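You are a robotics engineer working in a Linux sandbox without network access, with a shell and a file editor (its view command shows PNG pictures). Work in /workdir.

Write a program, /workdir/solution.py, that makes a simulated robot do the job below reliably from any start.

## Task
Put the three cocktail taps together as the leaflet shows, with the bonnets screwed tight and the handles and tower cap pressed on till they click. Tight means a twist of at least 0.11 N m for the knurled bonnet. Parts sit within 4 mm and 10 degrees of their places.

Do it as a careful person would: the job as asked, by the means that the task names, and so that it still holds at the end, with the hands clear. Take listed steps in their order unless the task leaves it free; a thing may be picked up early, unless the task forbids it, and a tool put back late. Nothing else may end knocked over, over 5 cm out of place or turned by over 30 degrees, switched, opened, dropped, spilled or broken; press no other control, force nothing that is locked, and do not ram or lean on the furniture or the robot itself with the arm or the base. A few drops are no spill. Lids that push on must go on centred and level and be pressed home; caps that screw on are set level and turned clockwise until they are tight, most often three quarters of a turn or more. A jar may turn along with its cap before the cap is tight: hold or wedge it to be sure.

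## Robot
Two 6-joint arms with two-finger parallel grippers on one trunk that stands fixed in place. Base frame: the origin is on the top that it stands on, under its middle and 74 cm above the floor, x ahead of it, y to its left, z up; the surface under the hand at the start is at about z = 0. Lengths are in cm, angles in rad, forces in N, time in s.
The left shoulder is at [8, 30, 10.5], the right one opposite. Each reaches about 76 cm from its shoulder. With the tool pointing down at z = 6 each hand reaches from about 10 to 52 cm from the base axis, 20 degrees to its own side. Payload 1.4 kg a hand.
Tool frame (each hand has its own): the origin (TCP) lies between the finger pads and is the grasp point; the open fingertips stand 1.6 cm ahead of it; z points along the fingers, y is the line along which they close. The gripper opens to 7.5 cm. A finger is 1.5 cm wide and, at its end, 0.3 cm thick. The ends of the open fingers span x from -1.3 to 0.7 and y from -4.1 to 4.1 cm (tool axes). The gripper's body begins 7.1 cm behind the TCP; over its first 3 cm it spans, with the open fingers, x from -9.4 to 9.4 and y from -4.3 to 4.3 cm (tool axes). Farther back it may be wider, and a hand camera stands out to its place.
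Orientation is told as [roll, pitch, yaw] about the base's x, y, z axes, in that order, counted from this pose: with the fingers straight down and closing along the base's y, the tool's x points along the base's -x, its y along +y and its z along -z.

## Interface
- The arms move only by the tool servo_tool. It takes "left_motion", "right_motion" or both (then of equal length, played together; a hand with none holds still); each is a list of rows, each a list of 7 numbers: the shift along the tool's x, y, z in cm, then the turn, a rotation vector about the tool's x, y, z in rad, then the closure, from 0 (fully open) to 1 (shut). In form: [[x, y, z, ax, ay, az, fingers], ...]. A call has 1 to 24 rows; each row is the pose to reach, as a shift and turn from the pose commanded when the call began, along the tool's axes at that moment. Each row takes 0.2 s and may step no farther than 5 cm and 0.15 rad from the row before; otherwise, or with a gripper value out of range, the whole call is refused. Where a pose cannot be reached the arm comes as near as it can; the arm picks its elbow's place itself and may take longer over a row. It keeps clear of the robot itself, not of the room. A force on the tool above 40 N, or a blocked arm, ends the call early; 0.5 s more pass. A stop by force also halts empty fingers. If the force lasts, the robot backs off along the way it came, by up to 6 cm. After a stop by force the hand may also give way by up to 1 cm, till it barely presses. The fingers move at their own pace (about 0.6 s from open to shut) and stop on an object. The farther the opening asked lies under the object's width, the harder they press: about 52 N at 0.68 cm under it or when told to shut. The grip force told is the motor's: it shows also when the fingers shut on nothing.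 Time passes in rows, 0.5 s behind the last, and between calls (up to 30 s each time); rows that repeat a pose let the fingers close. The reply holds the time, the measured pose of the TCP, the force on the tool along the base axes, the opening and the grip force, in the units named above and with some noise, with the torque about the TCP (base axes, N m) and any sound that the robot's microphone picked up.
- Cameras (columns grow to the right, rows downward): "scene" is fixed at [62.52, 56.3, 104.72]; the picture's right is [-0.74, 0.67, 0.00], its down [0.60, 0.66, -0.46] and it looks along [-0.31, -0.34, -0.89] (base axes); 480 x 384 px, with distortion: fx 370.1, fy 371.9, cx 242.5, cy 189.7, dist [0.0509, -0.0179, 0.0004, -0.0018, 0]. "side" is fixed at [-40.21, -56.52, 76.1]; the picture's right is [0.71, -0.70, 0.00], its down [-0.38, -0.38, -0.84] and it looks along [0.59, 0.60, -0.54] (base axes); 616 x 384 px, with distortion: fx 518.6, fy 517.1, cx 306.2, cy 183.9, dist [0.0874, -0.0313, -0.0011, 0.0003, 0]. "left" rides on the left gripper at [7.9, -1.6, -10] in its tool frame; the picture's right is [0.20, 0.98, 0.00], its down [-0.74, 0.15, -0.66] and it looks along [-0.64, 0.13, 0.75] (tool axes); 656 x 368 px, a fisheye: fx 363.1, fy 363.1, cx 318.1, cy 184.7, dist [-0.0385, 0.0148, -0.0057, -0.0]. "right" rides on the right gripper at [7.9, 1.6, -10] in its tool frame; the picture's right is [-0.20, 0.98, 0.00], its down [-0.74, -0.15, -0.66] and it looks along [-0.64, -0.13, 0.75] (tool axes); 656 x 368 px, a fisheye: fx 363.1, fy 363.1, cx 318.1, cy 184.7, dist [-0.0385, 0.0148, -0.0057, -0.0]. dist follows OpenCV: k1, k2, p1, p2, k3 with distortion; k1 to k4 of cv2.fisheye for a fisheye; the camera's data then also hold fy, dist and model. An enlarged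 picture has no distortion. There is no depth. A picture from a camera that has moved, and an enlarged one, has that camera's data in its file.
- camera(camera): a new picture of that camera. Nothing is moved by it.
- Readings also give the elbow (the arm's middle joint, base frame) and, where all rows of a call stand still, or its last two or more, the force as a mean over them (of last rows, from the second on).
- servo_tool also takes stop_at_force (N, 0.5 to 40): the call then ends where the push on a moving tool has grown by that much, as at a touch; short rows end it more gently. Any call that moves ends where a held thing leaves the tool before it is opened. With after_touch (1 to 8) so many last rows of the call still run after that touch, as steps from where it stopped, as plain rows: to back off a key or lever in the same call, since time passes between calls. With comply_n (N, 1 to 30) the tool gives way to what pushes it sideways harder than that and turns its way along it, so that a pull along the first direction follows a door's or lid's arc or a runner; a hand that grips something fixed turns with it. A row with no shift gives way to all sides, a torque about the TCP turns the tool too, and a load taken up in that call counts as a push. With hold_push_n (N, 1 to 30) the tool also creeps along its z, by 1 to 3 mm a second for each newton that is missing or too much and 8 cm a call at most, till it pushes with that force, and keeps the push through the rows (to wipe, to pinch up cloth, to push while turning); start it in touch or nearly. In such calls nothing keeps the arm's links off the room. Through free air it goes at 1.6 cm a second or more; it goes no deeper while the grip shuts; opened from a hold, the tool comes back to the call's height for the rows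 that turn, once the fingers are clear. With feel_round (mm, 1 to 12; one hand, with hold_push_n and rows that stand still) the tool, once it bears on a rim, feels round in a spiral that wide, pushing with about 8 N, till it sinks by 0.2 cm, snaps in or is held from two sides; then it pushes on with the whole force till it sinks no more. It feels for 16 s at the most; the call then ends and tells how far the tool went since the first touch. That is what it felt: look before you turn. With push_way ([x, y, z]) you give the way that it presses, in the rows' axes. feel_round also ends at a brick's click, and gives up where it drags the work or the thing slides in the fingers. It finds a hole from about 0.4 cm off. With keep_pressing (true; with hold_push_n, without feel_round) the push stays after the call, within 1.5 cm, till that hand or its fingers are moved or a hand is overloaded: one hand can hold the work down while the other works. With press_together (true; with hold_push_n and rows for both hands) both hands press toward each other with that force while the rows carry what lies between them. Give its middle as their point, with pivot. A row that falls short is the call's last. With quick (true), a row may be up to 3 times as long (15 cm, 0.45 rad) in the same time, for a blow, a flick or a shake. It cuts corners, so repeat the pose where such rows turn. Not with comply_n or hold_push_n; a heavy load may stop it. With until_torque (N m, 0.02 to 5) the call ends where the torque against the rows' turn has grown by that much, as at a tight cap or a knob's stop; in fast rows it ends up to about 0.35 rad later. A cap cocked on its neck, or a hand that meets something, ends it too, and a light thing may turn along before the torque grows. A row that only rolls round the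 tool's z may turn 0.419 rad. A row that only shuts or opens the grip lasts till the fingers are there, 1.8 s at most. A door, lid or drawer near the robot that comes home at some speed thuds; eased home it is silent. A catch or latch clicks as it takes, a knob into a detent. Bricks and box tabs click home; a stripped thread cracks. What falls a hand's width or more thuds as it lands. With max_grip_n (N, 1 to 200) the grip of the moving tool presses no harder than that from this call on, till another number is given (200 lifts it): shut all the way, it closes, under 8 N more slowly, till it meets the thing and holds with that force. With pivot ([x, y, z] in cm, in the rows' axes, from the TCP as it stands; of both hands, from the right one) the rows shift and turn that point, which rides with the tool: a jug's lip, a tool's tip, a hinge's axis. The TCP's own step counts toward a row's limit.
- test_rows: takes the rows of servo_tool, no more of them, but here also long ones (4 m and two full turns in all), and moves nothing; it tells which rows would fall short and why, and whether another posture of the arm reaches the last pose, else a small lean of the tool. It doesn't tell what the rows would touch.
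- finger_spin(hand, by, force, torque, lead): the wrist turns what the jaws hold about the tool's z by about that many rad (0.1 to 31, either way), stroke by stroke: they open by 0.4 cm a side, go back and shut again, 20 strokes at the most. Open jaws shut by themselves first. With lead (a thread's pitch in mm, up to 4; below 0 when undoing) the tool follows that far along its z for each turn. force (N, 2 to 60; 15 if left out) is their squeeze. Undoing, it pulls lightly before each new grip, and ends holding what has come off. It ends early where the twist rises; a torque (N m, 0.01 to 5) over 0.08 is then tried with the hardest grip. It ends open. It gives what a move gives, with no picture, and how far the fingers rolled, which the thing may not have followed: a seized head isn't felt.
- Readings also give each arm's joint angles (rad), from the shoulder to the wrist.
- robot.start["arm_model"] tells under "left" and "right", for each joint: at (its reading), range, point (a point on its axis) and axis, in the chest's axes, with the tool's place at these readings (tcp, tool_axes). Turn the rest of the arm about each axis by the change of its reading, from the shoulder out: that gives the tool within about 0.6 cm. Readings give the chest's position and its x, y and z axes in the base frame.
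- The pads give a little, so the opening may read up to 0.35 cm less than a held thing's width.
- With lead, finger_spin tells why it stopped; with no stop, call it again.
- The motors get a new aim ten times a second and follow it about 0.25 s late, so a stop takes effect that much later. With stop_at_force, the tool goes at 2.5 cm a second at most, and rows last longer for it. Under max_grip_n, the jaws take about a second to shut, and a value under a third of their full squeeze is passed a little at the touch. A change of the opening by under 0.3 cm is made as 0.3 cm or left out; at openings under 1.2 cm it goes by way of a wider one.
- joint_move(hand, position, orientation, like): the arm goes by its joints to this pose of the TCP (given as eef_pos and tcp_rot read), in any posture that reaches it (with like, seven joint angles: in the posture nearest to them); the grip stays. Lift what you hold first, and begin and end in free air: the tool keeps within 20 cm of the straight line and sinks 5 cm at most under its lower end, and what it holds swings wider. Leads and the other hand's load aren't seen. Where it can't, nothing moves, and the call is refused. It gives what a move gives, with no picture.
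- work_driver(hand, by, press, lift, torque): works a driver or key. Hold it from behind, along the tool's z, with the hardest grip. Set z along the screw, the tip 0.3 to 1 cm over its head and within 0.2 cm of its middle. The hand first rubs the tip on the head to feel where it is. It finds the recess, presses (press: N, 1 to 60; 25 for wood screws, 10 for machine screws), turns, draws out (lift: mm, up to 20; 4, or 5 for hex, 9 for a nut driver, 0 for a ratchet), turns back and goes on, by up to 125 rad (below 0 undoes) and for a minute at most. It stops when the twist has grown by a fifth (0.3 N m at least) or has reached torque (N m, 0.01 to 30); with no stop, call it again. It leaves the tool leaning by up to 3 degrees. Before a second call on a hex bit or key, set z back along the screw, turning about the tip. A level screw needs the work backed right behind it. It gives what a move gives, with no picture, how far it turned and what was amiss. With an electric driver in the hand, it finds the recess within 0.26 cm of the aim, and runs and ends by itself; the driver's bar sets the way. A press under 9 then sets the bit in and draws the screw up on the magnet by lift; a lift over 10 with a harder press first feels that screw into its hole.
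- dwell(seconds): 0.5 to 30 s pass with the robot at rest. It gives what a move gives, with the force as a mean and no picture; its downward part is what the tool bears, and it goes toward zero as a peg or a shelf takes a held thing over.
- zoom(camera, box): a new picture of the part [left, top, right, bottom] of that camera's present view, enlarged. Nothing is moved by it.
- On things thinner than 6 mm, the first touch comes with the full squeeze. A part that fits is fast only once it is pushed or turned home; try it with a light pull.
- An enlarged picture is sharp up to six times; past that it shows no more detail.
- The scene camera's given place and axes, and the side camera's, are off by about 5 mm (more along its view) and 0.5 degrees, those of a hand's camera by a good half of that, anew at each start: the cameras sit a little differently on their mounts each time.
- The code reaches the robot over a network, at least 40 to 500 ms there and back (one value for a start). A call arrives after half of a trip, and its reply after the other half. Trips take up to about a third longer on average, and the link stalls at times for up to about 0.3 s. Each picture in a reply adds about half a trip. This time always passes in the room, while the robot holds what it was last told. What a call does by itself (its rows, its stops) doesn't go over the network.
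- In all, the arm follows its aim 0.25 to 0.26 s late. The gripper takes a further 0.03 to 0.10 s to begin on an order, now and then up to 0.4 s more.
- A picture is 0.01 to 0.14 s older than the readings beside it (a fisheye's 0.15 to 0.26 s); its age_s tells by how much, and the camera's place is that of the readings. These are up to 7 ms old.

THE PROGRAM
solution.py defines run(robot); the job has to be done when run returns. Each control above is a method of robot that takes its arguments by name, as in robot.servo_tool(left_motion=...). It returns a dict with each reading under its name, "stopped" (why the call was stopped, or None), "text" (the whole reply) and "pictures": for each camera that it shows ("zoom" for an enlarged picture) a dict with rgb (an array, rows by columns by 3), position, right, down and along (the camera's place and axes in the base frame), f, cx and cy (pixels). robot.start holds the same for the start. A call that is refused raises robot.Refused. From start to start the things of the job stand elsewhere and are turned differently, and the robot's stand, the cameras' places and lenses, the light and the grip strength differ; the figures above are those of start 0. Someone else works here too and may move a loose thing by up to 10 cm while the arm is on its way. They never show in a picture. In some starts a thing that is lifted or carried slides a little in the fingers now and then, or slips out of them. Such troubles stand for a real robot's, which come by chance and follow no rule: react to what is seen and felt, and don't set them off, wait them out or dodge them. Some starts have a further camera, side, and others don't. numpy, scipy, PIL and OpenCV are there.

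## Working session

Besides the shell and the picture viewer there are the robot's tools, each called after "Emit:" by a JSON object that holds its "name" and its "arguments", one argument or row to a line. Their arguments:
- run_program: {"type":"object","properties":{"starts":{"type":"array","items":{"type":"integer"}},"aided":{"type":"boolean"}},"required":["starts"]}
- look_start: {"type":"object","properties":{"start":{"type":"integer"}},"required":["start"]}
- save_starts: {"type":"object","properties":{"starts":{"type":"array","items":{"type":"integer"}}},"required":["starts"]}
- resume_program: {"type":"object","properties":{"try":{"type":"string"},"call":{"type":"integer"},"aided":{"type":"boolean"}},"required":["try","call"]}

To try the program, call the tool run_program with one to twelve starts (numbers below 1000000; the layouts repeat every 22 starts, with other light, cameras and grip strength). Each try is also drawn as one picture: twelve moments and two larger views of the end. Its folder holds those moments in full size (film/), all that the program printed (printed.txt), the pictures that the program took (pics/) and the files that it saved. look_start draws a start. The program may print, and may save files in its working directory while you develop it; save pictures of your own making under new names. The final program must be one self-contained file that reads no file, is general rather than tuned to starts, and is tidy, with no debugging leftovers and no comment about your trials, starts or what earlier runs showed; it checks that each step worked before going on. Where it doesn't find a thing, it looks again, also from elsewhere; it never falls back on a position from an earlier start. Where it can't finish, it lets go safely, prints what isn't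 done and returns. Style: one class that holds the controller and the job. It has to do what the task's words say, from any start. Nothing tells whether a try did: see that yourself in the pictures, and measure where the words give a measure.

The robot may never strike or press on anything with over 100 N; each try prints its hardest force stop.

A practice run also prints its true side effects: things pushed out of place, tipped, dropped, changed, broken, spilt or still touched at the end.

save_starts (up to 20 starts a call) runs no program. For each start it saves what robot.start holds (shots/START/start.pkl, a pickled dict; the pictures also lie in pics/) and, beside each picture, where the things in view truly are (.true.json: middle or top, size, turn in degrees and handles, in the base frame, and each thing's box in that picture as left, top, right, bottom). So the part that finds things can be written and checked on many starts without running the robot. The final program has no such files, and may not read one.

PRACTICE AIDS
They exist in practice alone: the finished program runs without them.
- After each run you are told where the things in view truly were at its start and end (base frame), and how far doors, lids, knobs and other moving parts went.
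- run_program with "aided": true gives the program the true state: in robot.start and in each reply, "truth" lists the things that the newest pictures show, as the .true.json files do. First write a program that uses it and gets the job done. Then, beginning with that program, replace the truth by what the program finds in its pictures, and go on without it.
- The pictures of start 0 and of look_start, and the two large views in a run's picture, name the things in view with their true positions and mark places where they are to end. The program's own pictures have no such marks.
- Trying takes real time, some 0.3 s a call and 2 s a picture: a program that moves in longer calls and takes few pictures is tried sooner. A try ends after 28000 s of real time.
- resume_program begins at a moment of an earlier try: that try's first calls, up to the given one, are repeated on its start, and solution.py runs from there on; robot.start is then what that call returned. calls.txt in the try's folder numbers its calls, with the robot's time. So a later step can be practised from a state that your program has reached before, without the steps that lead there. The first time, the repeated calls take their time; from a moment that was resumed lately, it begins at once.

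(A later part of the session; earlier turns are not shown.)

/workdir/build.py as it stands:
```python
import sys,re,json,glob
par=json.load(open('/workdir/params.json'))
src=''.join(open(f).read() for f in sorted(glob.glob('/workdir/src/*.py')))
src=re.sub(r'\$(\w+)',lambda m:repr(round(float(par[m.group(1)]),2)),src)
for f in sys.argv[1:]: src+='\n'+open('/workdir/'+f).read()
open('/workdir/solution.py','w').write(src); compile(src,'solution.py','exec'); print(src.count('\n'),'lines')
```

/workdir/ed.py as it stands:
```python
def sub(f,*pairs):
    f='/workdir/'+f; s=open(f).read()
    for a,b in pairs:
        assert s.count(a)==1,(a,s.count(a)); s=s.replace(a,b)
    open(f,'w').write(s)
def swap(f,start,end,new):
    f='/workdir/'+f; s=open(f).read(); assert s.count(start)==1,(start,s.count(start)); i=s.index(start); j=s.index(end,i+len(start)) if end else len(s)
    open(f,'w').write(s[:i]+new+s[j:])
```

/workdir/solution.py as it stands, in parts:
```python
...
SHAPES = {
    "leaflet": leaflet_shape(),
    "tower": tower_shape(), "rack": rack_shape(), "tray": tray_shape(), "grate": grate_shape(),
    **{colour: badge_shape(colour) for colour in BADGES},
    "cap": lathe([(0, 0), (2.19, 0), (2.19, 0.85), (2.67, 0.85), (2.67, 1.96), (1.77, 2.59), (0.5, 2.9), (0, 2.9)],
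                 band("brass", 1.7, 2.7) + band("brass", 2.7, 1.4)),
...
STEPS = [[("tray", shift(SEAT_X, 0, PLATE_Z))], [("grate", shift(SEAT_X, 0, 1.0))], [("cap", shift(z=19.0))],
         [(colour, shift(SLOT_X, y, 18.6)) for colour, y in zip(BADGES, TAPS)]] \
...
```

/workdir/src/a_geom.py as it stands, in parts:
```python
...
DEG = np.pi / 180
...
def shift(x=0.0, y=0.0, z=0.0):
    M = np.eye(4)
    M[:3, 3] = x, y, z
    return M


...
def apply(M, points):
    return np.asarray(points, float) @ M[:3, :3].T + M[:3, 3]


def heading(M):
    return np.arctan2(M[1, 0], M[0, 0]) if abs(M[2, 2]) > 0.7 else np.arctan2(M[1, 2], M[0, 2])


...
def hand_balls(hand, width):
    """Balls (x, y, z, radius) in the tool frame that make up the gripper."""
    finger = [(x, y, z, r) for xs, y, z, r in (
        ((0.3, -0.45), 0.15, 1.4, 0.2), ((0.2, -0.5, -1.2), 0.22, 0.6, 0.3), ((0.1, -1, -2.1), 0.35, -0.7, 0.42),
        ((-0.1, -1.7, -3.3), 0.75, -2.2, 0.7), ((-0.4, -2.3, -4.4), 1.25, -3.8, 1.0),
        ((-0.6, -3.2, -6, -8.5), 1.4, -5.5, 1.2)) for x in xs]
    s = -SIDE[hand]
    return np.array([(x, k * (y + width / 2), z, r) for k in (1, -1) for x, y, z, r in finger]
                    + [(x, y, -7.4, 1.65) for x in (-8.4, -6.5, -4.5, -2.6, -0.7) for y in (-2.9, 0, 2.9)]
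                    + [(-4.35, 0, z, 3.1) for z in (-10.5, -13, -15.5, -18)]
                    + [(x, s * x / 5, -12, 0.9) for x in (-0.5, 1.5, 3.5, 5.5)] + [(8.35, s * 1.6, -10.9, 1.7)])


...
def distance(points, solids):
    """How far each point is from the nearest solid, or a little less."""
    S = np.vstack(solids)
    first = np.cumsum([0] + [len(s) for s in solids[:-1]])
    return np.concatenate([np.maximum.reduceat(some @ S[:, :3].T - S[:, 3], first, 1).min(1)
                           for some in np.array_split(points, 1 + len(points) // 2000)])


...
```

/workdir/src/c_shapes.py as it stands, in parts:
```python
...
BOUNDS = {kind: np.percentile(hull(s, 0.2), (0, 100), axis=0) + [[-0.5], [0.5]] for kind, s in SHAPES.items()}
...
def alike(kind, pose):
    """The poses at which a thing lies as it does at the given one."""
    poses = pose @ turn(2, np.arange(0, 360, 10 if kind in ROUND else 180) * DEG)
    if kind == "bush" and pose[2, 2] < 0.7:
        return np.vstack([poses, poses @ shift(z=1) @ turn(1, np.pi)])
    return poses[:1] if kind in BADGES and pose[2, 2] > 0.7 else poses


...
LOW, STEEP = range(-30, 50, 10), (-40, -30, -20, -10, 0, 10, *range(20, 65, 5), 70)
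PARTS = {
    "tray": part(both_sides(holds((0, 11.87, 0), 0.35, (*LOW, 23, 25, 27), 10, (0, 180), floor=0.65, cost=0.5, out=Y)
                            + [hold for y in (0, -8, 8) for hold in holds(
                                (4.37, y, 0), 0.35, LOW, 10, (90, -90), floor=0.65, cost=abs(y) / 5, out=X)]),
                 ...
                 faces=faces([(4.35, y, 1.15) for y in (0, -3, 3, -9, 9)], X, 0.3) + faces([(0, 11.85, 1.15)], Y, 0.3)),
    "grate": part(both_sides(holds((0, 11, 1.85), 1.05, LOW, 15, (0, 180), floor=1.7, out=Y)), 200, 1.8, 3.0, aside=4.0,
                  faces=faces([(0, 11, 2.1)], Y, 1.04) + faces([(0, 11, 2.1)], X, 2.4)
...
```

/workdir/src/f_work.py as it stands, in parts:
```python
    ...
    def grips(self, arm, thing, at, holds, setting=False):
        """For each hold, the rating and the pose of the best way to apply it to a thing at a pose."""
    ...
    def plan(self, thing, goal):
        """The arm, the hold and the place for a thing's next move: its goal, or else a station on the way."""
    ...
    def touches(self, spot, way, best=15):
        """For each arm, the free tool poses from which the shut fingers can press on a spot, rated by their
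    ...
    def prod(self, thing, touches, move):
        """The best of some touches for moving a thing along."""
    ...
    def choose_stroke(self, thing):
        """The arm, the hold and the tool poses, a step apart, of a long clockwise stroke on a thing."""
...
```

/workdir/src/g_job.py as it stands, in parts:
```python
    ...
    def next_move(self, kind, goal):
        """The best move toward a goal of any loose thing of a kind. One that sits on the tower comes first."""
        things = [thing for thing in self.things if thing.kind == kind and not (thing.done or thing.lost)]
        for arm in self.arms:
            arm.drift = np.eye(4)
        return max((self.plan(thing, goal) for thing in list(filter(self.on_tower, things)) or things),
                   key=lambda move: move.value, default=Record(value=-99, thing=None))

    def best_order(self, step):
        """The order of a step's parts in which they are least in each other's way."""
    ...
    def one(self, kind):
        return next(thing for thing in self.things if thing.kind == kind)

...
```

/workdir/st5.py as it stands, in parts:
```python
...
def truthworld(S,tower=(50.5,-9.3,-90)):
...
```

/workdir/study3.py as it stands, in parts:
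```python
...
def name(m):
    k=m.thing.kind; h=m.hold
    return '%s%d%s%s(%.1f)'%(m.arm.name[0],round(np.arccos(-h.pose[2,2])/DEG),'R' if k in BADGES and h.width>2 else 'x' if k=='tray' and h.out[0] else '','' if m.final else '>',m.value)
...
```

```bash
cd /workdir && cat src/e_look.py src/e_more.py
```

```text
    # ------------------------------------------------------------ looking

    def zoom(self, camera, middle, reach):
        size = np.array(camera.lens["rgb"].shape[1::-1])
        middle = np.clip(np.array([camera.lens["cx"], camera.lens["cy"]]) + middle, 30, size - 30)
        box = np.r_[np.maximum(middle - reach, 0), np.minimum(middle + reach, size)]
        view = make_view(self.call("zoom", camera=camera.name, box=[float(v) for v in box])["pictures"]["zoom"])
        view.camera = camera
        return view

    def snap(self, arm, point, half):
        """An enlarged picture by the arm's camera that takes in half a width about a point in the world."""
        x, y, z = apply(inv(self.tool(arm) @ arm.eye), point)
        f, r = arm.lens["f"], np.hypot(x, y)
        angle = np.arctan2(r, z)
        angle *= 1 + sum(k * angle ** (2 * i + 2) for i, k in enumerate(arm.lens["dist"]))
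        view = self.zoom(arm, f * angle * np.array([x, y]) / r, max(45, f * np.arctan2(half, np.hypot(r, z))))
        view.pose, view.joints = self.tool(arm) @ arm.eye, self.joints(arm)
        return view

    def look(self, camera, point, half, but=()):
        """The same by any camera, with all that may hide something in the picture."""
        if camera.name in SIDE:
            view = self.snap(camera, point, half)
        else:
            x, y, z = apply(inv(camera.pose), point)
            scale = camera.lens["f"] / z
            view = self.zoom(camera, np.array([x, y]) * scale, max(35, half * scale))
            view.pose = camera.pose
        view.screens = self.solids(but)
        for arm in self.arms:
            F = self.frames(arm, self.joints(arm))
            ends = [F[i][:3, 3] for i in range(5)] + [apply(F[6], (-4.35, 0, -7))]
            view.screens += [rod(a, b, 3.8, 6) for a, b in zip(ends, ends[1:3 if arm is camera else None])]
            bracket = [rod((0, 0, -12), (10.5, -1.8 * SIDE[arm.name], -11), 2.5, 6)] * (arm is not camera)
            view.screens += moved(F[6], fingers(self.reply[arm.name + "_width"]).solids + bracket)
        return view

    def pose_of(self, thing):
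        return next((self.tool(arm) @ thing.grip for arm in self.arms if arm.held is thing), thing.pose)

    def viewpoints(self, arm, point, near, far, gap=2.5, count=4000, alone=False):
        """Free postures in which the arm's camera has a point before it, and where the camera then is."""
        tilt, yaw, roll, u, v, depth = self.random.uniform((-25, 0, -25, -0.25, -0.35, near),
                                                           (65, 360, 25, 0.25, 0.05, far), (count, 6)).T
        rays = np.c_[u, v, np.ones(count)]
        poses = pointing(tilt, yaw) @ turn(0, roll * DEG)
        in_tool = apply(arm.eye, rays * (depth / norm(rays, axis=1))[:, None])
        poses[:, :3, 3] = point - (poses[:, :3, :3] @ in_tool[..., None])[..., 0]
        q = self.joints_for(arm, poses)
        ok = (self.gaps(arm, q, 7.5, arm.held, alone=alone).min(0) > gap) & ~near_any(q, arm.barred)
        return q[ok], poses[ok] @ arm.eye

    def parking(self, arm):
        return np.array([0.35 * SIDE[arm.name], -0.55, 1.55, 1.55, 0.0, 0.0])

    def use(self, arm):
        """Takes the other arm out of the way."""
        for other in self.arms:
            if other is not arm and np.abs(self.joints(other) - self.parking(other)).max() > 0.1:
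                self.travel(other, self.parking(other))
                other.drift = np.eye(4)

    def find_tower(self):
        """Sets the world frame on the tower, as the room's cameras show it."""
        views, tower = [self.zoom(camera, 0, 999) for camera in self.cameras], SHAPES["tower"]
        poses = [shift(x, y) @ turn(2, a * DEG) for x in (25, 55) for y in (-30, 0, 30) for a in range(0, 360, 12)]
        close = [search(tower, [M @ turn(2, a * DEG) for a in range(-9, 10, 3)], views, square(2.5, 0.5), 0.5)[0]
                 for _, M, _ in search(tower, poses, views, square(15, 1.5), 1.5, 4, 6)]
        M = max(close, key=lambda found: found[0])[1]
        seen = [fit(tower, M, [view], [1, 1, 0.7, 0.01, 0.01, 0.03], (3, 2, 1, 0.8)) for view in views]
        if max(s.match for s in seen) < 0.5:
            raise Setback("the tower was not found")
        self.stand = inv(levelled(max(seen, key=lambda s: s.match).pose, 0))
        for camera, view, s in zip(self.cameras, views, seen):
            camera.pose = (inv(s.pose) if s.match > 0.5 else self.stand) @ view.pose
        self.things = [thing_at("tower", np.eye(4))] + [
            thing_at(kind, None) for kind in (*LIKELY, "bush", "bush", "bonnet", "bonnet")]
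        foot = [cone(4, 0, 6.5, 16), block((-3.6, -10, 0), (3.6, 10, 0.2))]
        mast = [cone(4.5, 0, 4.5, 10), rod((0, 0, 7), (-25, 0, 66), 3)]
        self.room = [np.array([[-1.0, 0, 0, -TABLE[1][0]]]), np.array([[0, -1.0, 0, -TABLE[1][1]]])] \
            + moved(self.stand, mast + [S for arm in self.arms for S in moved(self.footing(arm), foot)])

    def gauge_camera(self, arm):
        """Finds how the camera sits on its mount, from its own fingers."""
        for _ in range(3):
            view = self.snap(arm, apply(self.tool(arm), (0, 0, -0.8)), 7)
            view.pose = arm.eye
            seen = fit(fingers(self.reply[arm.name + "_width"]), np.eye(4), [view], [0.3] * 3 + [0.005] * 3,
                       (16, 10, 6, 3, 1.5, 0.8), arm.eye)
            if seen.match > 0.7:
                arm.eye = inv(seen.pose) @ arm.eye
                return
            self.swing(arm, [self.joints(arm), self.joints(arm) - [0, 0, 0, 0.15, 0, 0]])
        raise Setback("the %s hand's camera does not show its fingers" % arm.name)

    def sight_tower(self, arm):
        """Takes a picture of the whole tower and learns the arm's flaws from it."""
        tower, pivot = SHAPES["tower"], shift(-7, 0, 10)
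        view = self.look(arm, pivot[:3, 3], 22, self.things[:1])
        ray = pivot[:3, 3] - view.pose[:3, 3]
        ray /= norm(ray)
        across = np.cross(ray, Z) / norm(np.cross(ray, Z))
        offsets = square(6, 0.6) @ [across, np.cross(ray, across), ray]
        starts = []
        for roll, depth in product((-6, -3, 0, 3, 6), (-1.5, 0, 1.5)):
            M = pivot @ twist(np.r_[depth * ray, roll * DEG * ray]) @ inv(pivot)
            table = scores(tower, M, [view], offsets, 0.6)
            starts.append((table.max(), shift(*offsets[table.argmax()]) @ M))
        starts.sort(key=lambda s: -s[0])
        seen = max((fit(tower, M, [view], [2] * 3 + [0.1] * 3, (8, 5, 3, 2, 1.2, 0.8), pivot) for _, M in starts[:4]),
                   key=lambda s: s.match)
        if seen.match > 0.72:
            seen.pose = seen.pose @ pivot
            self.learn(arm, view, seen, pivot, [0.05] * 3 + [0.002] * 3)
        return seen.match > 0.72

    def gauge_arm(self, arm):
        """Looks at the tower from postures that differ much, to learn where the hand truly is."""
        self.use(arm)
        q, eyes = self.viewpoints(arm, (-7, 0, 11), 24, 42, gap=4.5)
        q = q[eyes[:, 2, 3] > 22]
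        far = 200 - norm((q - self.joints(arm)) * LEVERS, axis=1)
        for n in range(min(8, len(q))):
            goal = q[far.argmax()]
            self.travel(arm, goal)
            if self.sight_tower(arm):
                self.search_views(self.panoramas([*self.cameras, arm]), ["leaflet"], False)
            if len(arm.sights) >= 4:
                return
            far = np.minimum(far if n else np.inf, norm((q - goal) * [1, 1, 1, 1, 1, 0.5], axis=1))
        if len(arm.sights) < 2:
            raise Setback("the %s hand's camera does not find the tower" % arm.name)

    # ------------------------------------------------------------ finding the loose things

    def solids(self, but=()):
        return [S for thing in self.things if not thing.lost and not any(thing is b for b in but)
                for S in moved(self.pose_of(thing), SHAPES[thing.kind].solids)]

    def occupied(self, points, things):
        """Which points lie within the outline of a thing or of the robot's stand, seen from above."""
        return np.any([distance(points * [1, 1, 0] + 0.1 * Z, self.room) < 0]
                      + [covers(thing, points) for thing in things if not thing.lost], 0)

    def floors(self, points, thing):
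        """How high a missing thing would lie at each of the points; NaN where it cannot be, or be told from another."""
        taken = self.occupied(points, []) | (norm((points - self.stand[:3, 3])[:, :2], axis=1) < 6.5)
        heights = np.where(taken, np.nan, 0)
        for other in self.things:
            if other.lost or other.pose[2, 3] > 10:
                continue
            if thing.fell and thing.kind not in FLAT and other.kind in TOPS:
                heights = np.maximum(heights, covers(other, points) * (other.pose[2, 3] + TOPS[other.kind]))
            elif not thing.fell and RANK.get(other.kind, 0) <= RANK.get(thing.kind, 99):
                heights[covers(other, points)] = np.nan
        return heights.round(1)

    def inspect(self, camera, thing, reach, aim=None, known=False):
        """Looks closely at a thing. Gives its pose, if it shows within reach of where it should be."""
        middle, size = shift(*middle_of(thing.kind, thing.pose)), np.ptp(BOUNDS[thing.kind], axis=0).max()
        view = self.look(camera, middle[:3, 3] if aim is None else aim,
                         norm(np.ptp(BOUNDS[thing.kind], axis=0)) / 2 + reach, [thing])
        yaws = (0,) if is_round(thing.kind, thing.pose) else (0, -4, 4)
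        poses = [middle @ turn(2, a * DEG) @ inv(middle) @ thing.pose for a in yaws]
        if thing.fell and not known:
            poses += [propped(thing.kind, pose, out, rise) for pose in poses for out in (X, -X, Y, -Y)
                      for rise in ((1, 2, 3) if thing.kind in FLAT else (0.7, 1.5)) if rise < size / 4.5]
        elif thing.kind == "lever" and thing.lost and not thing.fell:       # it may lean in its hole
            poses += [levelled(thing.pose, 1.1) @ turn(2, a * DEG) @ turn(1, slant * DEG) @ shift(z=-0.6)
                      for a in range(0, 360, 30) for slant in (0, 10, 20)]
        lean = 0.04 if thing.fell or len(poses) > 3 else 0.01
        seen = track(SHAPES[thing.kind], poses, view, reach, [1, 1, 0.3, lean, lean, 0.1 if len(yaws) > 1 else 1e-4],
                     inv(thing.pose) @ middle, True, 180 if thing.pose[2, 2] < 0.7 and not known else 12 * thing.fell)
        match, paint, share = PROOF[thing.kind]
        seen.sure = seen.match > match - 0.05 and seen.share > 0.2 if known \
            else seen.match > match and seen.paint >= paint and seen.share > share and self.stands_out(thing, seen)
        return seen

    @staticmethod
    def stands_out(thing, seen):
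        """Whether a small fallen thing shows by edges of its own, not by those of what it lies on."""
        return not thing.fell or thing.kind in FLAT or seen.own > 0.36

    def scan(self, view, thing, count):
        """The likeliest poses in a view of a missing thing."""
        kind, spots, found = thing.kind, SPOTS.reshape(-1, 3), []
        size = np.ptp(BOUNDS[kind], axis=0)[:2].max()
        step = np.clip(size / 16, 0.3, 1.5)
        half = step * round(min(20, 0.2 * view.pose[2, 3] / step))
        floors = self.floors(spots, thing)
        shown = shows(view, spots + np.outer(np.nan_to_num(floors) + 1, Z)).reshape(SPOTS.shape[:2])
        floors[~maximum_filter(shown, 1 + 2 * int(size / 9)).ravel()] = np.nan
        for floor, rest in product(np.unique(floors[floors > -1]), RESTS[kind] if thing.fell else [np.eye(4)]):
            mask = maximum_filter(np.pad((floors == floor).reshape(SPOTS.shape[:2]), 1), 1 + 2 * thing.fell)
            yaws = range(-32, 33, 8) if kind == "leaflet" else (0,) if is_round(kind, rest) \
                else range(0, 171 if kind in FLAT else 353, 8)
            rest = shift(*-middle_of(kind, rest)[:2] * thing.fell) @ rest
            poses = [shift(*tile + floor * Z) @ turn(2, a * DEG) @ rest for a in yaws
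                     for tile in np.unique(np.round(spots[floors == floor] / (2 * half)), axis=0) * 2 * half]

            def allowed(places):
                return mask[tuple(np.clip((places[:, :2] - TABLE[0]) / 2 + 1.5, 0, np.add(SPOTS.shape[:2], 1))
                                  .astype(int).T)]

            found += search(SHAPES[kind], poses, [altered(view, screens=[])], square(half, step), step,
                            count + 4 * thing.fell, max(2, size / 4), allowed, BOUNDS[kind].mean(0) * thing.fell)
        if thing.fell:
            found = [(self.merit(view, thing, M, step), M) for score, M, _ in found if score > 0.15]
        found.sort(key=lambda place: -place[0])
        return [M for score, M, *_ in found[:count] if score > (0 if thing.fell else LIKELY[kind])]

    def merit(self, view, thing, pose, step):
        """How far above doubt it is that a view shows a fallen thing within a step of a pose."""
        s, middle = SHAPES[thing.kind], shift(*middle_of(thing.kind, pose))
        widths = np.geomspace(1 + step * view.f / norm((middle - view.pose)[:3, 3]), 0.9, 4)
        seen = judged(s, fit(s, pose, [view], [0.5, 0.5, 0.2, 0.03, 0.03, 0.1], widths, inv(pose) @ middle), view)
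        edges_found = seen.match if thing.kind in FLAT else seen.match / 2 + seen.own * 0.6
        return (edges_found + 0.3 * seen.paint - 0.4) * min(seen.share, 0.8) * self.possible(thing, seen.pose)

    def outlooks(self, cameras, thing, near, radius, count):
        """Views of where a thing may lie about a point, each of where earlier ones showed least."""
        spots = SPOTS[::2, ::2].reshape(-1, 3)
        spots = spots + np.outer(self.floors(spots, thing) + 1, Z)
        spots = spots[spots[:, 2] > 0]
        need = np.exp(-np.square(norm(spots[:, :2] - near[:2], axis=1) / radius))
        around = np.exp(-np.square(cdist(spots, spots) / 12))
        for _ in range(count):
            middle = spots[(around @ need).argmax()]
            for camera in cameras(middle):
                view = self.look(camera, middle, min(radius, 22))
                need[shows(view, spots)] *= 0.3
                yield view
            need[norm(spots - middle, axis=1) < 9] *= 0.5

    def overhead(self, point):
        """Brings the camera of a free hand high over a point. Gives its arm, if one gets there."""
        options = []
        for arm in self.arms:
            if arm.held is None:
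                q, eyes = self.viewpoints(arm, point, 26, 45, alone=True)
                options += [(eye[2] / norm(eye - point) - norm((p - self.joints(arm)) * LEVERS) / 400, arm, p)
                            for p, eye in zip(q, eyes[:, :3, 3]) if not hidden(point[None], eye, self.solids())[0]]
        if not options:
            return []
        _, arm, q = max(options, key=lambda option: option[0])
        self.go_and_look(arm, q)
        return [arm]

    def go_and_look(self, arm, q):
        self.use(arm)
        arm.drift = np.eye(4)
        self.travel(arm, q)
        self.open_to(arm, 7.5)

    def missing(self, kinds):
        return [thing for thing in self.things if thing.lost and thing.kind in kinds]

    def panoramas(self, cameras):
        return (self.look(camera, np.array([0, 0, 8.0]), 99) for camera in cameras)

    def search_views(self, views, kinds=LIKELY, confirming=True):
        """Goes through views till no thing of these kinds is missing."""
        while self.missing(kinds) and (view := next(views, None)):
            for kind in kinds:
                wanted = self.missing([kind])
                for M in self.scan(view, wanted[-1], len(wanted) + 2) if wanted else ():
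                    if wanted and self.possible(wanted[-1], M):
                        seen = self.inspect(view.camera, altered(wanted[-1], pose=M), 1 if kind in ROUND else 5)
                        if seen.sure:
                            self.doubts += [(wanted[-1], wanted[-1].pose, seen)] * (kind != "leaflet")
                            self.note(wanted.pop(), seen)
            if confirming:
                self.confirm()

    def note(self, thing, seen):
        """Takes a find down. Less striking things that were thought to stand at that place are missing again."""
        thing.pose, thing.lost = seen.pose if thing.fell else levelled(seen.pose, 0), False
        thing.tumbled |= thing.fell
        for other in self.things:
            if RANK.get(other.kind, 0) > RANK.get(thing.kind, 99) and not (other.lost or other.done or thing.fell):
                other.lost = covers(thing, other.pose[None, :3, 3])[0]

    def confirm(self):
        """Looks from elsewhere at the things that have shown only once. Those that do not show again are missing."""
        self.doubts.sort(key=lambda doubt: doubt[2].pose[1, 3])
        while self.doubts:
            thing, before, first = self.doubts[-1]
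            if not thing.lost:
                reach = 1 if first.view.camera.name in SIDE else 3
                seen = self.inspect(self.face(thing, first.view.pose[:3, 3]), thing, reach, None, True)
                off = norm(middle_of(thing.kind, seen.pose) - middle_of(thing.kind, thing.pose))
                seen.sure &= not thing.fell or seen.share > 0.45 and seen.match > PROOF[thing.kind][0] - 0.02
                thing.pose, thing.lost = before, True
                if seen.sure and off < reach + (1 if thing.kind in FLAT else 0.4) and self.possible(thing, seen.pose) \
                        and self.stands_out(thing, seen):
                    self.note(thing, seen)
                    if thing.kind == "stocked rack":
                        self.unpack(thing, (first, seen))
            self.doubts.pop()

    def possible(self, thing, pose):
        """Whether a thing seen at a pose is not another that is known, nor the rim of the tray's seat."""
        off, middle = inv(STEPS[0][0][1]) @ pose, middle_of(thing.kind, pose)[None]
        inside = thing.fell and distance(middle + 0.3 * Z, self.solids([thing]))[0] < 0
        return self.floors(middle, thing)[0] > -1 and not inside \
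            and not (thing.kind == "tray" and norm(off[:2, 3]) < 2.5 and abs(off[0, 0]) > 0.99 and off[2, 3] < -0.25)

    def unpack(self, rack, sights):
        """Takes down what stands in the rack, the badges by their colours."""
        holders = [shift(0, y, 1.4) for y in RACK_ROW]
        colours = max(permutations(BADGES), key=lambda order: sum(
            painted(SHAPES[colour], seen.pose @ at, seen.view)[0]
            for colour, at in zip(order, holders) for seen in sights))
        rack.kind = "rack"
        for colour, at in zip(colours, holders):
            self.things += [thing_at(kind, rack.pose @ at @ shift(x, 0, z))
                            for kind, x, z in ((colour, 0, 0), ("handle", 5.2, 0), ("lever", -5.2, -0.9))]

    def survey(self, attempt):
        """Finds all things, and meanwhile learns where the hands truly are."""
        middle, small = np.array([-10.0, 0, 0]), thing_at("bonnet", None)
        self.search_views(self.panoramas(self.cameras), list(LIKELY)[:4], False)
        self.search_views(self.outlooks(lambda point: self.cameras, small, middle, 40, 5), LIKELY, False)
        low, behind = block((-99, -99, 0), (99, 99, 10)), block((9, -99, 0), (99, 99, 28))
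        for arm in self.arms:
            self.unseen = [low] + [behind] * len(self.missing(["leaflet"]))
            self.gauge_camera(arm)
            self.gauge_arm(arm)
        self.unseen = [low] + [behind] * len(self.missing(["leaflet"]))
        self.confirm()
        self.search_views(self.outlooks(self.overhead, small, middle, 40, 24))
        self.unseen = [behind] * len(self.missing(["leaflet"]))

    def follow_rack(self, rack):
        """The rack is loose. Finds it anew, and takes along all that it holds."""
        load = [thing for thing in self.things if stands_in(thing, rack)]
        for camera in self.overhead(rack.pose[:3, 3]) + self.cameras:
            seen = self.inspect(camera, rack, 11, None, True)
            if seen.sure:
                move = levelled(seen.pose, 0) @ inv(rack.pose)
                for thing in load:
                    thing.pose = move @ thing.pose
                return

    def seek_on_tower(self, thing):
        """Looks whether a missing thing sits at the place to which it was taken after all."""
        supposed = altered(thing, pose=thing.move.place)
        arm = self.face(supposed)
        self.sight_place(arm, supposed.pose[:3, 3])
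        if self.sight_on_tower(arm, supposed):
            thing.pose, thing.lost, thing.fell, thing.placed = supposed.pose, False, False, thing.move.final

    def find_again(self, thing):
        """Looks for a thing that is not where it was: there again, near there, then all over the table."""
        if thing.searches > 3:
            raise Setback("the %s is nowhere to be seen" % thing.kind)
        self.unseen.append(block((-99, -99, 0), (99, 99, 9)))
        for rack in self.things:
            if rack.kind == "rack" and stands_in(thing, rack):
                self.follow_rack(rack)
        near = np.array([-10.0, 0, 0]) if thing.pose is None else thing.pose[:3, 3] * [1, 1, 0]
        if thing.fell and thing.move and thing.move.place[2, 3] > 10:
            self.seek_on_tower(thing)
        elif thing.pose is not None and not thing.fell:
            seen = self.inspect(self.face(thing), thing, 1, None, True)
            if seen.sure:
                thing.pose, thing.lost = seen.pose, False
        for cameras, radius, count in ((self.overhead, 14, 4), (lambda point: self.cameras, 14, 2),
                                       (self.overhead, 40, 14), (lambda point: self.cameras, 40, 5)):
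            thing.fell |= thing.kind not in LIKELY and thing.lost
            self.search_views(self.outlooks(cameras, thing, near, radius, count), [thing.kind])
        self.unseen.pop()
        if thing.lost:
            thing.fell, thing.searches = thing.kind in PARTS, thing.searches + 1
            raise Setback("the %s was not found" % thing.kind)
```

```bash
cd /workdir && cat st5.py && cat > st8.py <<'EOF'
from st5 import *
np.set_printoptions(precision=2,suppress=True,linewidth=200)
CORN=np.array([(x,y,z) for x in(-9.4,-7,-5,-3) for y in(-4.3,-2,0,2,4.3) for z in(-7.1,-8.6,-10.1)])
for S in map(int,sys.argv[1:]):
    L=S%22; tw=(50.5,-9.3,-90) if L in(9,16) else (39.3,{13:.5,17:.5,2:-9.5,10:-9.5}.get(L,10.5),0)
    d=truthworld(S,tw); row=[]
    for step in STEPS[:2]:
        kind,goal=step[0]; t=d.one(kind); t.pose=max(alike(kind,t.pose),key=lambda M:M[0,0]); m=d.plan(t,goal)
        if m.value<-9: row.append(kind+' none'); t.pose=goal; t.done=True; continue
        P=d.grips(m.arm,t,m.place,[m.hold],True)[1][0]
        gap=min(distance(apply(shift(z=u)@P@shift(z=-b),CORN),SHAPES['tower'].solids).min() for u,b in[(0,0),(1,0),(2,0),(3,0),(2,3)])
        row.append('%s v%.1f %s fin%d turn%d tcp%s dir%s corner %.1f'%(kind,m.value,m.arm.name[0],m.final,abs(heading(inv(t.pose)@m.place))/DEG,P[:3,3].round(0),P[:3,2].round(1),gap))
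        t.pose=goal; t.done=True
    print(L,' | '.join(row),flush=True)
EOF
python3 build.py && time OMP_NUM_THREADS=1 python3 st8.py 0 1 2 3 4 5 6 7 8 9 10 11 12 13 14 15 16 17 18 19 20 21
```

```text
from study3 import *
def truthworld(S,tower=(50.5,-9.3,-90)):
    d=world('035_start53'); d.doubts=[]; old=d.stand; d.stand=inv(shift(*tower[:2])@turn(2,tower[2]*DEG))
    d.room=d.room[:2]+moved(d.stand@inv(old),d.room[2:]); d.sounds=[]
    for a in d.arms: a.flaws=USUAL_FLAWS; a.sights=[]
    T=truths(S,d.stand); rack=T[-1].pose
    if rack[0,0]<0: rack=rack@turn(2,np.pi)
    d.things=d.things[:2]+[thing_at('rack',rack)]
    for t in T[:-1]:
        if t.kind in BADGES: d.things+=[thing_at(k,shift(*t.pose[:2,3],1.4)@turn(2,heading(rack))@shift(x,0,z)) for k,x,z in ((t.kind,0,0),('handle',5.2,0),('lever',-5.2,-.9))]
        elif t.kind not in('handle','lever'): d.things.append(thing_at(t.kind,levelled(t.pose,0)))
    if sum(t.kind=='bonnet' for t in d.things)<3: d.things.append(thing_at('bonnet',d.stand@shift(12,17.6)))
    return d
def shoves(d,kind,goal):
    t=next(t for t in d.things if t.kind==kind and not t.done); B=inv(d.stand)
    def push(thing,p,f):
        tip=apply(B@p.begin,1.5*Z); print('   push',p.arm.name,'drag' if p.way[2] else 'side','tip',tip.round(1),'r %.1f'%norm(tip[:2]-d.footing(p.arm)[:2,3]),'z',(B@p.begin)[:3,2].round(2),'way',(B[:3,:3]@p.move).round(1),'v %.1f'%p.value,'q',d.joints_for(p.arm,p.begin).round(2),end=' ')
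    d.push=push
    for n in range(9):
        t0=time.time(); m=d.plan(t,goal)
        if m.value>-9: return True
        try: d.shove(t,goal)
        except dev.Setback as e: print('  ',e,round(time.time()-t0)); t.lost=t.fell=False; return False
        t.lost=t.fell=False; print('->',(B@t.pose)[:2,3].round(1),round(heading(B@t.pose)/DEG)+90,round(time.time()-t0),flush=True)
if __name__=='__main__':
    d=truthworld(int(sys.argv[1])); N=int(sys.argv[2])
    for step in STEPS[:N]:
        for kind,goal in (d.best_order(step) if len(step)>1 else step):
            if kind in FLAT+('cap',): shoves(d,kind,goal)
            print(sim(d,kind,goal),flush=True)
2283 lines
0 tray v1.3 l fin1 turn5 tcp[-13.  16.   4.] dir[ 0.4  0.  -0.9] corner 0.9 | grate v1.8 l fin1 turn3 tcp[-13. -15.   6.] dir[ 0.6 -0.  -0.8] corner 1.7
1 tray v2.3 l fin1 turn2 tcp[-20.  -0.   3.] dir[ 0.   0.2 -1. ] corner 2.0 | grate v1.8 l fin1 turn12 tcp[-13. -15.   6.] dir[ 0.6 -0.  -0.8] corner 1.7
2 tray v2.3 l fin1 turn34 tcp[-20.   0.   4.] dir[-0.  -0.2 -1. ] corner 2.0 | grate v1.9 l fin1 turn3 tcp[-13.  15.   6.] dir[ 0.6  0.  -0.8] corner 1.7
3 tray v1.2 l fin1 turn11 tcp[-13.  16.   4.] dir[ 0.4  0.  -0.9] corner 0.9 | grate v1.8 l fin1 turn8 tcp[-13. -15.   6.] dir[ 0.6 -0.  -0.8] corner 1.7
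4 tray v1.3 l fin1 turn4 tcp[-13.  16.   4.] dir[ 0.4  0.  -0.9] corner 0.9 | grate v1.8 l fin1 turn8 tcp[-13. -15.   6.] dir[ 0.6 -0.  -0.8] corner 1.7
5 tray v2.5 l fin1 turn17 tcp[-20.   0.   4.] dir[-0.  -0.2 -1. ] corner 2.0 | grate v1.8 l fin1 turn0 tcp[-13. -15.   6.] dir[ 0.6 -0.  -0.8] corner 1.7
6 tray v1.1 l fin1 turn17 tcp[-13.  16.   4.] dir[ 0.4  0.  -0.9] corner 0.9 | grate v1.8 l fin1 turn6 tcp[-13. -15.   6.] dir[ 0.6 -0.  -0.8] corner 1.7
7 tray v2.2 l fin1 turn1 tcp[-20.  -0.   4.] dir[ 0.   0.3 -0.9] corner 2.1 | grate v1.9 l fin1 turn2 tcp[-13. -15.   6.] dir[ 0.6 -0.  -0.8] corner 1.7
8 tray v1.3 l fin1 turn5 tcp[-13.  16.   4.] dir[ 0.4  0.  -0.9] corner 0.9 | grate v1.8 l fin1 turn8 tcp[-13. -15.   6.] dir[ 0.6 -0.  -0.8] corner 1.7
9 tray none | grate none
10 tray v2.5 l fin1 turn23 tcp[-20.   0.   4.] dir[-0.  -0.2 -1. ] corner 2.0 | grate v1.9 l fin1 turn5 tcp[-13.  15.   6.] dir[ 0.6  0.  -0.8] corner 1.7
11 tray v2.6 l fin1 turn11 tcp[-20.   0.   4.] dir[-0.  -0.2 -1. ] corner 2.0 | grate v1.7 l fin1 turn1 tcp[-13. -15.   6.] dir[ 0.5 -0.  -0.9] corner 1.4
12 tray v1.2 l fin1 turn12 tcp[-13.  16.   4.] dir[ 0.4  0.  -0.9] corner 0.9 | grate v1.6 l fin1 turn3 tcp[-13. -15.   6.] dir[ 0.5 -0.  -0.9] corner 1.4
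13 tray v1.6 l fin1 turn12 tcp[-13.  16.   3.] dir[ 0.6  0.  -0.8] corner 2.2 | grate v1.9 l fin1 turn3 tcp[-13.  15.   6.] dir[ 0.6  0.  -0.8] corner 1.7
14 tray v2.3 l fin1 turn1 tcp[-20.  -0.   3.] dir[ 0.   0.2 -1. ] corner 2.0 | grate v1.9 l fin1 turn1 tcp[-13. -15.   6.] dir[ 0.6 -0.  -0.8] corner 1.7
15 tray v1.3 l fin1 turn1 tcp[-13.  16.   4.] dir[ 0.4  0.  -0.9] corner 0.9 | grate v1.8 l fin1 turn11 tcp[-13. -15.   6.] dir[ 0.6 -0.  -0.8] corner 1.7
16 tray none | grate none
17 tray v1.5 l fin1 turn17 tcp[-12. -16.   4.] dir[ 0.3 -0.  -0.9] corner 4.9 | grate v1.9 l fin1 turn2 tcp[-13.  15.   6.] dir[ 0.6  0.  -0.8] corner 1.7
18 tray v2.2 l fin1 turn12 tcp[-20.   0.   3.] dir[-0. -0. -1.] corner 2.1 | grate v1.7 l fin1 turn19 tcp[-13. -15.   6.] dir[ 0.6 -0.  -0.8] corner 1.7
19 tray v1.2 l fin1 turn11 tcp[-13.  16.   4.] dir[ 0.4  0.  -0.9] corner 0.9 | grate v1.8 l fin1 turn8 tcp[-13. -15.   6.] dir[ 0.6 -0.  -0.8] corner 1.7
20 tray v1.3 l fin1 turn0 tcp[-13.  16.   4.] dir[ 0.4  0.  -0.9] corner 0.9 | grate v1.9 l fin1 turn1 tcp[-13. -15.   6.] dir[ 0.6 -0.  -0.8] corner 1.7
21 tray v1.3 l fin1 turn5 tcp[-13.  16.   4.] dir[ 0.4  0.  -0.9] corner 0.9 | grate v1.7 l fin1 turn6 tcp[-13. -15.   6.] dir[ 0.6 -0.  -0.8] corner 1.7
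real	0m8.763s
user	0m7.972s
sys	0m0.640s
```

```bash
cd /workdir && cp -r src old/src_051 && cat > e1.py <<'EOF'
from ed import sub
sub('src/c_shapes.py',
 ('(0, 180), floor=0.65, cost=0.5, out=Y)\n','(0, 180), floor=0.65, cost=0.5, out=1.25 * Y)\n'),
 ('200, 1.8, 3.0, aside=4.0,','200, 1.8, 3.0, aside=4.8,'))
sub('src/a_geom.py',
 ('''                    + [(-4.35, 0, z, 3.1) for z''','''                    + [(-8.9, y, -9.5, 0.7) for y in (-3.8, 3.8)]
                    + [(-4.35, 0, z, 3.1) for z'''))
EOF
python3 e1.py && python3 build.py && time OMP_NUM_THREADS=1 python3 st8.py 0 1 2 3 4 5 6 7 8 10 11 12 13 14 15 17 18 19 20 21
```

```text
2284 lines
0 tray v2.0 l fin1 turn5 tcp[-12.  16.   4.] dir[ 0.2  0.  -1. ] corner 1.4 | grate v2.4 l fin1 turn3 tcp[-13. -16.   6.] dir[ 0.5 -0.  -0.9] corner 1.8
1 tray v2.3 l fin1 turn2 tcp[-20.  -0.   3.] dir[ 0.   0.2 -1. ] corner 2.0 | grate v2.5 l fin1 turn12 tcp[-13. -16.   6.] dir[ 0.5 -0.  -0.9] corner 1.8
2 tray v2.3 l fin1 turn34 tcp[-20.   0.   4.] dir[-0.  -0.2 -1. ] corner 2.0 | grate v2.6 l fin1 turn3 tcp[-13.  16.   6.] dir[ 0.5  0.  -0.9] corner 1.8
3 tray v1.9 l fin1 turn11 tcp[-12.  16.   4.] dir[ 0.2  0.  -1. ] corner 1.4 | grate v2.5 l fin1 turn8 tcp[-13. -16.   6.] dir[ 0.5 -0.  -0.9] corner 1.8
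4 tray v2.0 l fin1 turn4 tcp[-12.  16.   4.] dir[ 0.2  0.  -1. ] corner 1.4 | grate v2.5 l fin1 turn8 tcp[-13. -16.   6.] dir[ 0.5 -0.  -0.9] corner 1.8
5 tray v2.5 l fin1 turn17 tcp[-20.   0.   4.] dir[-0.  -0.2 -1. ] corner 2.0 | grate v2.5 l fin1 turn0 tcp[-13. -16.   6.] dir[ 0.5 -0.  -0.9] corner 1.8
6 tray v1.8 l fin1 turn17 tcp[-12.  16.   4.] dir[ 0.2  0.  -1. ] corner 1.4 | grate v2.5 l fin1 turn6 tcp[-13. -16.   6.] dir[ 0.5 -0.  -0.9] corner 1.8
7 tray v2.2 l fin1 turn1 tcp[-20.  -0.   4.] dir[ 0.   0.3 -0.9] corner 2.1 | grate v2.6 l fin1 turn2 tcp[-13. -16.   6.] dir[ 0.5 -0.  -0.9] corner 1.8
8 tray v2.0 l fin1 turn5 tcp[-12.  16.   4.] dir[ 0.2  0.  -1. ] corner 1.4 | grate v2.5 l fin1 turn8 tcp[-13. -16.   6.] dir[ 0.5 -0.  -0.9] corner 1.8
10 tray v2.5 l fin1 turn23 tcp[-20.   0.   4.] dir[-0.  -0.2 -1. ] corner 2.0 | grate v2.6 l fin1 turn5 tcp[-13.  16.   6.] dir[ 0.5  0.  -0.9] corner 1.8
11 tray v2.6 l fin1 turn11 tcp[-20.   0.   4.] dir[-0.  -0.2 -1. ] corner 2.0 | grate v1.9 l fin1 turn1 tcp[-13. -16.   6.] dir[ 0.5 -0.  -0.9] corner 1.8
12 tray v1.9 l fin1 turn12 tcp[-12.  16.   4.] dir[ 0.2  0.  -1. ] corner 1.4 | grate v1.7 l fin1 turn3 tcp[-13. -16.   6.] dir[ 0.5 -0.  -0.9] corner 1.8
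13 tray v2.2 l fin1 turn12 tcp[-13.  16.   3.] dir[ 0.6  0.  -0.8] corner 2.8 | grate v2.6 l fin1 turn3 tcp[-13.  16.   6.] dir[ 0.5  0.  -0.9] corner 1.8
14 tray v2.3 l fin1 turn1 tcp[-20.  -0.   3.] dir[ 0.   0.2 -1. ] corner 2.0 | grate v2.6 l fin1 turn1 tcp[-13. -16.   6.] dir[ 0.5 -0.  -0.9] corner 1.8
15 tray v2.0 l fin1 turn1 tcp[-12.  16.   4.] dir[ 0.2  0.  -1. ] corner 1.4 | grate v2.5 l fin1 turn11 tcp[-13. -16.   6.] dir[ 0.5 -0.  -0.9] corner 1.8
17 tray v2.3 l fin1 turn17 tcp[-13. -16.   4.] dir[ 0.5 -0.  -0.9] corner 2.3 | grate v2.6 l fin1 turn2 tcp[-13.  16.   6.] dir[ 0.5  0.  -0.9] corner 1.8
18 tray v2.2 l fin1 turn12 tcp[-20.   0.   3.] dir[-0. -0. -1.] corner 2.1 | grate v2.4 l fin1 turn19 tcp[-13. -16.   6.] dir[ 0.5 -0.  -0.9] corner 1.8
19 tray v1.9 l fin1 turn11 tcp[-12.  16.   4.] dir[ 0.2  0.  -1. ] corner 1.4 | grate v2.5 l fin1 turn8 tcp[-13. -16.   6.] dir[ 0.5 -0.  -0.9] corner 1.8
20 tray v2.0 l fin1 turn0 tcp[-12.  16.   4.] dir[ 0.2  0.  -1. ] corner 1.4 | grate v2.6 l fin1 turn1 tcp[-13. -16.   6.] dir[ 0.5 -0.  -0.9] corner 1.8
21 tray v2.0 l fin1 turn5 tcp[-12.  16.   4.] dir[ 0.2  0.  -1. ] corner 1.4 | grate v2.2 l fin1 turn6 tcp[-13. -16.   6.] dir[ 0.5 -0.  -0.9] corner 1.8
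real	0m7.978s
user	0m7.407s
sys	0m0.467s
```

```bash
cd /workdir && cat > e1.py <<'EOF'
from ed import sub
sub('src/c_shapes.py', ('(*LOW, 23, 25, 27)','LOW'))
EOF
python3 e1.py && python3 build.py && cat > st9.py <<'EOF'
from st5 import *
import dev
for S in map(int,sys.argv[1:]):
    L=S%22; tw=(50.5,-9.3,-90) if L in(9,16) else (39.3,{13:.5,17:.5,2:-9.5,10:-9.5}.get(L,10.5),0)
    d=truthworld(S,tw); row=[]
    for step in STEPS:
        for kind,goal in (d.best_order(step) if len(step)>1 else step):
            m=d.next_move(kind,goal); t=m.thing
            if t is None: row.append('%s:missing'%kind[:3]); continue
            s='%s:%.1f%s'%(kind[:3],m.value,'' if m.value<-9 or m.final else '*')
            t.pose=goal; t.done=True
            if kind=='bonnet':
                try: s+='/%d'%len(d.choose_stroke(t)[2])
                except Exception as e: s+='/none'
            if kind in('cap','handle'):
                top=apply(t.pose, Z*(BOUNDS[kind][1,2]-0.5)); s+='/%.1f'%d.prod(t,d.touches(top,-Z,75 if kind=='handle' else 20),0*Z).value
            row.append(s)
    print(L,' '.join(row),flush=True)
EOF
head -20 study3.py; cat build.py; (OMP_NUM_THREADS=1 python3 st8.py 0 3 6 13 17 19 &  time OMP_NUM_THREADS=1 python3 st9.py 0 1 2 3 4 5 6 7 8 9 10 11 12 13 14 15 16 17 18 19 20 21 > a.txt; wait); cat a.txt
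```

```text
2284 lines
from dev import *
import dev
def world(run):
    T=load_class(); d=T.__new__(T); f=min(glob.glob('/workdir/runs/'+run+'/state_*.pkl'),key=lambda f:int(f.split('_')[-1][:-4])); vars(d).update(pickle.load(open(f,'rb')))
    for t in d.things: t.tumbled=getattr(t,'tumbled',False); t.shoves=[]
    for a in d.arms: a.barred=[]; a.read=chain(d.parking(a))[6]; a.drift=np.eye(4)
    d.room=[np.array([[-1.0, 0, 0, -TABLE[1][0]]]), np.array([[0, -1.0, 0, -TABLE[1][1]]])] + moved(d.stand, [cone(4.5, 0, 4.5, 10), rod((0, 0, 7), (-25, 0, 66), 3)] + [S for y in (30, -30) for S in moved(shift(6, y), [cone(4, 0, 6.5, 16), block((-3.6, -10, 0), (3.6, 10, 0.2))])])
    d.reply={'left_width':7.5,'right_width':7.5,'t':0}
    return d
def name(m):
    k=m.thing.kind; h=m.hold
    return '%s%d%s%s(%.1f)'%(m.arm.name[0],round(np.arccos(-h.pose[2,2])/DEG),'R' if k in BADGES and h.width>2 else 'x' if k=='tray' and h.out[0] else '','' if m.final else '>',m.value)
def sim(d,kind,goal,routes=True):
    out=[]; d.piece=None
    for hop in range(6):
        t0=time.time(); m=d.next_move(kind,goal)
        if m.value<-9: out.append('NONE'); break
        s=name(m); d.piece=t=m.thing; arm=m.arm
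        if routes:
            try:
import sys,re,json,glob
par=json.load(open('/workdir/params.json'))
src=''.join(open(f).read() for f in sorted(glob.glob('/workdir/src/*.py')))
src=re.sub(r'\$(\w+)',lambda m:repr(round(float(par[m.group(1)]),2)),src)
for f in sys.argv[1:]: src+='\n'+open('/workdir/'+f).read()
open('/workdir/solution.py','w').write(src); compile(src,'solution.py','exec'); print(src.count('\n'),'lines')
0 tray v2.0 l fin1 turn5 tcp[-12.  16.   4.] dir[ 0.2  0.  -1. ] corner 1.4 | grate v2.4 l fin1 turn3 tcp[-13. -16.   6.] dir[ 0.5 -0.  -0.9] corner 1.8
3 tray v1.9 l fin1 turn11 tcp[-12.  16.   4.] dir[ 0.2  0.  -1. ] corner 1.4 | grate v2.5 l fin1 turn8 tcp[-13. -16.   6.] dir[ 0.5 -0.  -0.9] corner 1.8
6 tray v1.8 l fin1 turn17 tcp[-12.  16.   4.] dir[ 0.2  0.  -1. ] corner 1.4 | grate v2.5 l fin1 turn6 tcp[-13. -16.   6.] dir[ 0.5 -0.  -0.9] corner 1.8
13 tray v2.2 l fin1 turn12 tcp[-13.  16.   3.] dir[ 0.6  0.  -0.8] corner 2.8 | grate v2.6 l fin1 turn3 tcp[-13.  16.   6.] dir[ 0.5  0.  -0.9] corner 1.8
17 tray v2.3 l fin1 turn17 tcp[-13. -16.   4.] dir[ 0.5 -0.  -0.9] corner 2.3 | grate v2.6 l fin1 turn2 tcp[-13.  16.   6.] dir[ 0.5  0.  -0.9] corner 1.8
19 tray v1.9 l fin1 turn11 tcp[-12.  16.   4.] dir[ 0.2  0.  -1. ] corner 1.4 | grate v2.5 l fin1 turn8 tcp[-13. -16.   6.] dir[ 0.5 -0.  -0.9] corner 1.8
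Still running in the background as job /tmp/bash_jobs.1000/efec9483a078 (pid 17399).
```

```bash
cd /workdir && cat a.txt
```

```text
0 tra:2.0 gra:2.4 cap:3.7/3.3 red:1.5 ora:1.8 gre:3.5 lev:3.5 bus:3.8 bon:3.8/12 han:3.2/3.4 lev:3.4 lev:3.7 bus:3.3 bus:3.7 bon:3.3/10 bon:3.3/13 han:3.5/3.4 han:3.7/3.4
1 tra:2.3 gra:2.5 cap:3.7/3.3 red:2.0 ora:1.8 gre:3.5 lev:3.9 bus:3.9 bon:3.8/12 han:3.8/3.4 lev:3.4 lev:3.7 bus:3.3 bus:3.8 bon:3.3/10 bon:3.3/13 han:3.5/3.4 han:3.7/3.4
2 tra:2.3 gra:2.6 cap:3.2/3.3 red:3.5 ora:3.8 gre:3.9 lev:3.9 bus:3.9 bon:3.8/12 han:3.9/3.4 lev:3.4 lev:3.9 bus:3.3 bus:1.6 bon:3.3/10 bon:3.7/13 han:3.9/3.4 han:3.9/3.4
3 tra:1.9 gra:2.5 cap:3.7/3.3 red:2.3* ora:2.3* gre:3.5 lev:3.8 bus:3.8 bon:3.8/12 han:3.7/3.4 lev:3.4 lev:3.7 bus:3.4 bus:3.6 bon:3.4/10 bon:3.5/13 han:3.5/3.4 han:3.7/3.4
4 tra:2.0 gra:2.5 cap:3.7/3.3 red:2.3* gre:3.5 ora:1.8 lev:3.8 bus:3.8 bon:3.8/12 han:3.5/3.4 lev:3.4 lev:3.7 bus:3.4 bus:3.6 bon:3.3/10 bon:3.4/13 han:3.5/3.4 han:3.7/3.4
5 tra:2.5 gra:2.5 cap:3.7/3.3 red:2.3* ora:1.8 gre:3.5 lev:3.6 bus:3.8 bon:3.8/12 han:3.2/3.4 lev:3.4 lev:3.7 bus:3.4 bus:3.6 bon:3.4/10 bon:3.5/13 han:3.5/3.4 han:3.7/3.4
6 tra:1.8 gra:2.5 cap:3.7/3.3 red:1.7 ora:2.3* gre:3.5 lev:3.8 bus:3.9 bon:3.8/12 han:3.2/3.4 lev:3.4 lev:3.7 bus:3.3 bus:3.8 bon:3.3/10 bon:3.2/13 han:3.5/3.4 han:3.7/3.4
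7 tra:2.2 gra:2.6 cap:3.7/3.3 red:2.3* ora:1.8 gre:3.5 lev:3.8 bus:3.8 bon:3.8/12 han:3.8/3.4 lev:3.4 lev:3.7 bus:3.4 bus:2.0 bon:3.3/10 bon:3.8/13 han:3.5/3.4 han:3.7/3.4
8 tra:2.0 gra:2.5 cap:3.7/3.3 red:2.3* ora:1.8 gre:3.5 lev:3.7 bus:3.8 bon:3.8/12 han:3.8/3.4 lev:3.4 lev:3.7 bus:3.3 bus:3.4 bon:3.3/10 bon:3.8/13 han:3.5/3.4 han:3.7/3.4
9 tra:-100.0 gra:-100.2 cap:1.3/3.1 red:-0.8* ora:-0.1* gre:3.1 lev:1.9 bus:-0.3* bon:-0.3*/7 han:2.9/3.4 lev:3.2 lev:3.5 bus:2.5 bus:3.5 bon:2.4/10 bon:2.1/14 han:3.2/3.4 han:3.5/3.4
10 tra:2.5 gra:2.6 cap:3.2/3.3 red:3.5 ora:3.8 gre:3.9 lev:3.9 bus:3.9 bon:3.8/12 han:3.9/3.4 lev:3.4 lev:3.9 bus:3.3 bus:3.8 bon:3.3/10 bon:2.3/13 han:3.9/3.4 han:3.9/3.4
11 tra:2.6 gra:1.9 cap:3.7/3.3 red:3.3 ora:1.4 gre:3.5 lev:3.8 bus:3.8 bon:3.8/12 han:3.7/3.4 lev:3.4 lev:3.7 bus:3.3 bus:2.4 bon:3.3/10 bon:3.8/13 han:3.5/3.4 han:3.7/3.4
12 tra:1.9 gra:1.7 cap:3.7/3.3 red:2.2 gre:3.5 ora:1.8 lev:3.3 bus:3.9 bon:3.8/12 han:3.2/3.4 lev:3.4 lev:3.7 bus:3.3 bus:3.6 bon:3.3/10 bon:3.3/13 han:3.5/3.4 han:3.7/3.4
13 tra:2.2 gra:2.6 cap:3.5/3.1 red:3.1 ora:3.3 gre:3.8 lev:3.7 bus:3.8 bon:3.8/14 han:3.5/3.4 lev:3.4 lev:3.9 bus:3.3 bus:3.8 bon:3.5/14 bon:-0.1*/10 han:3.8/3.4 han:3.9/3.4
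14 tra:2.3 gra:2.6 cap:3.7/3.3 red:3.5 ora:1.7 gre:3.5 lev:3.8 bus:3.8 bon:3.8/12 han:3.2/3.4 lev:3.4 lev:3.7 bus:3.3 bus:2.4 bon:3.3/10 bon:3.8/13 han:3.5/3.4 han:3.7/3.4
15 tra:2.0 gra:2.5 cap:3.7/3.3 red:1.5 ora:1.8 gre:3.5 lev:3.4 bus:3.8 bon:3.8/12 han:3.2/3.4 lev:3.4 lev:3.7 bus:3.3 bus:3.8 bon:3.3/10 bon:3.8/13 han:3.5/3.4 han:3.7/3.4
16 tra:-100.3 gra:-100.2 cap:2.7/3.1 red:-0.8* ora:1.4* gre:3.1 lev:1.9 bus:-0.3* bon:-0.3*/7 han:2.8/3.4 lev:3.2 lev:3.5 bus:2.4 bus:3.4 bon:2.4/10 bon:2.1/14 han:3.2/3.4 han:3.5/3.4
17 tra:2.3 gra:2.6 cap:3.5/3.1 red:2.0 ora:3.3 gre:3.8 lev:3.7 bus:3.8 bon:3.7/14 han:3.5/3.4 lev:3.4 lev:3.9 bus:3.2 bus:-100.0 bon:3.3/10 bon:3.8/14 han:3.8/3.4 han:3.9/3.4
18 tra:2.2 gra:2.4 cap:3.7/3.3 red:2.3* gre:3.5 ora:1.8 lev:3.8 bus:3.8 bon:3.8/12 han:3.8/3.4 lev:3.4 lev:3.7 bus:3.3 bus:3.8 bon:3.3/10 bon:3.7/13 han:3.5/3.4 han:3.7/3.4
```

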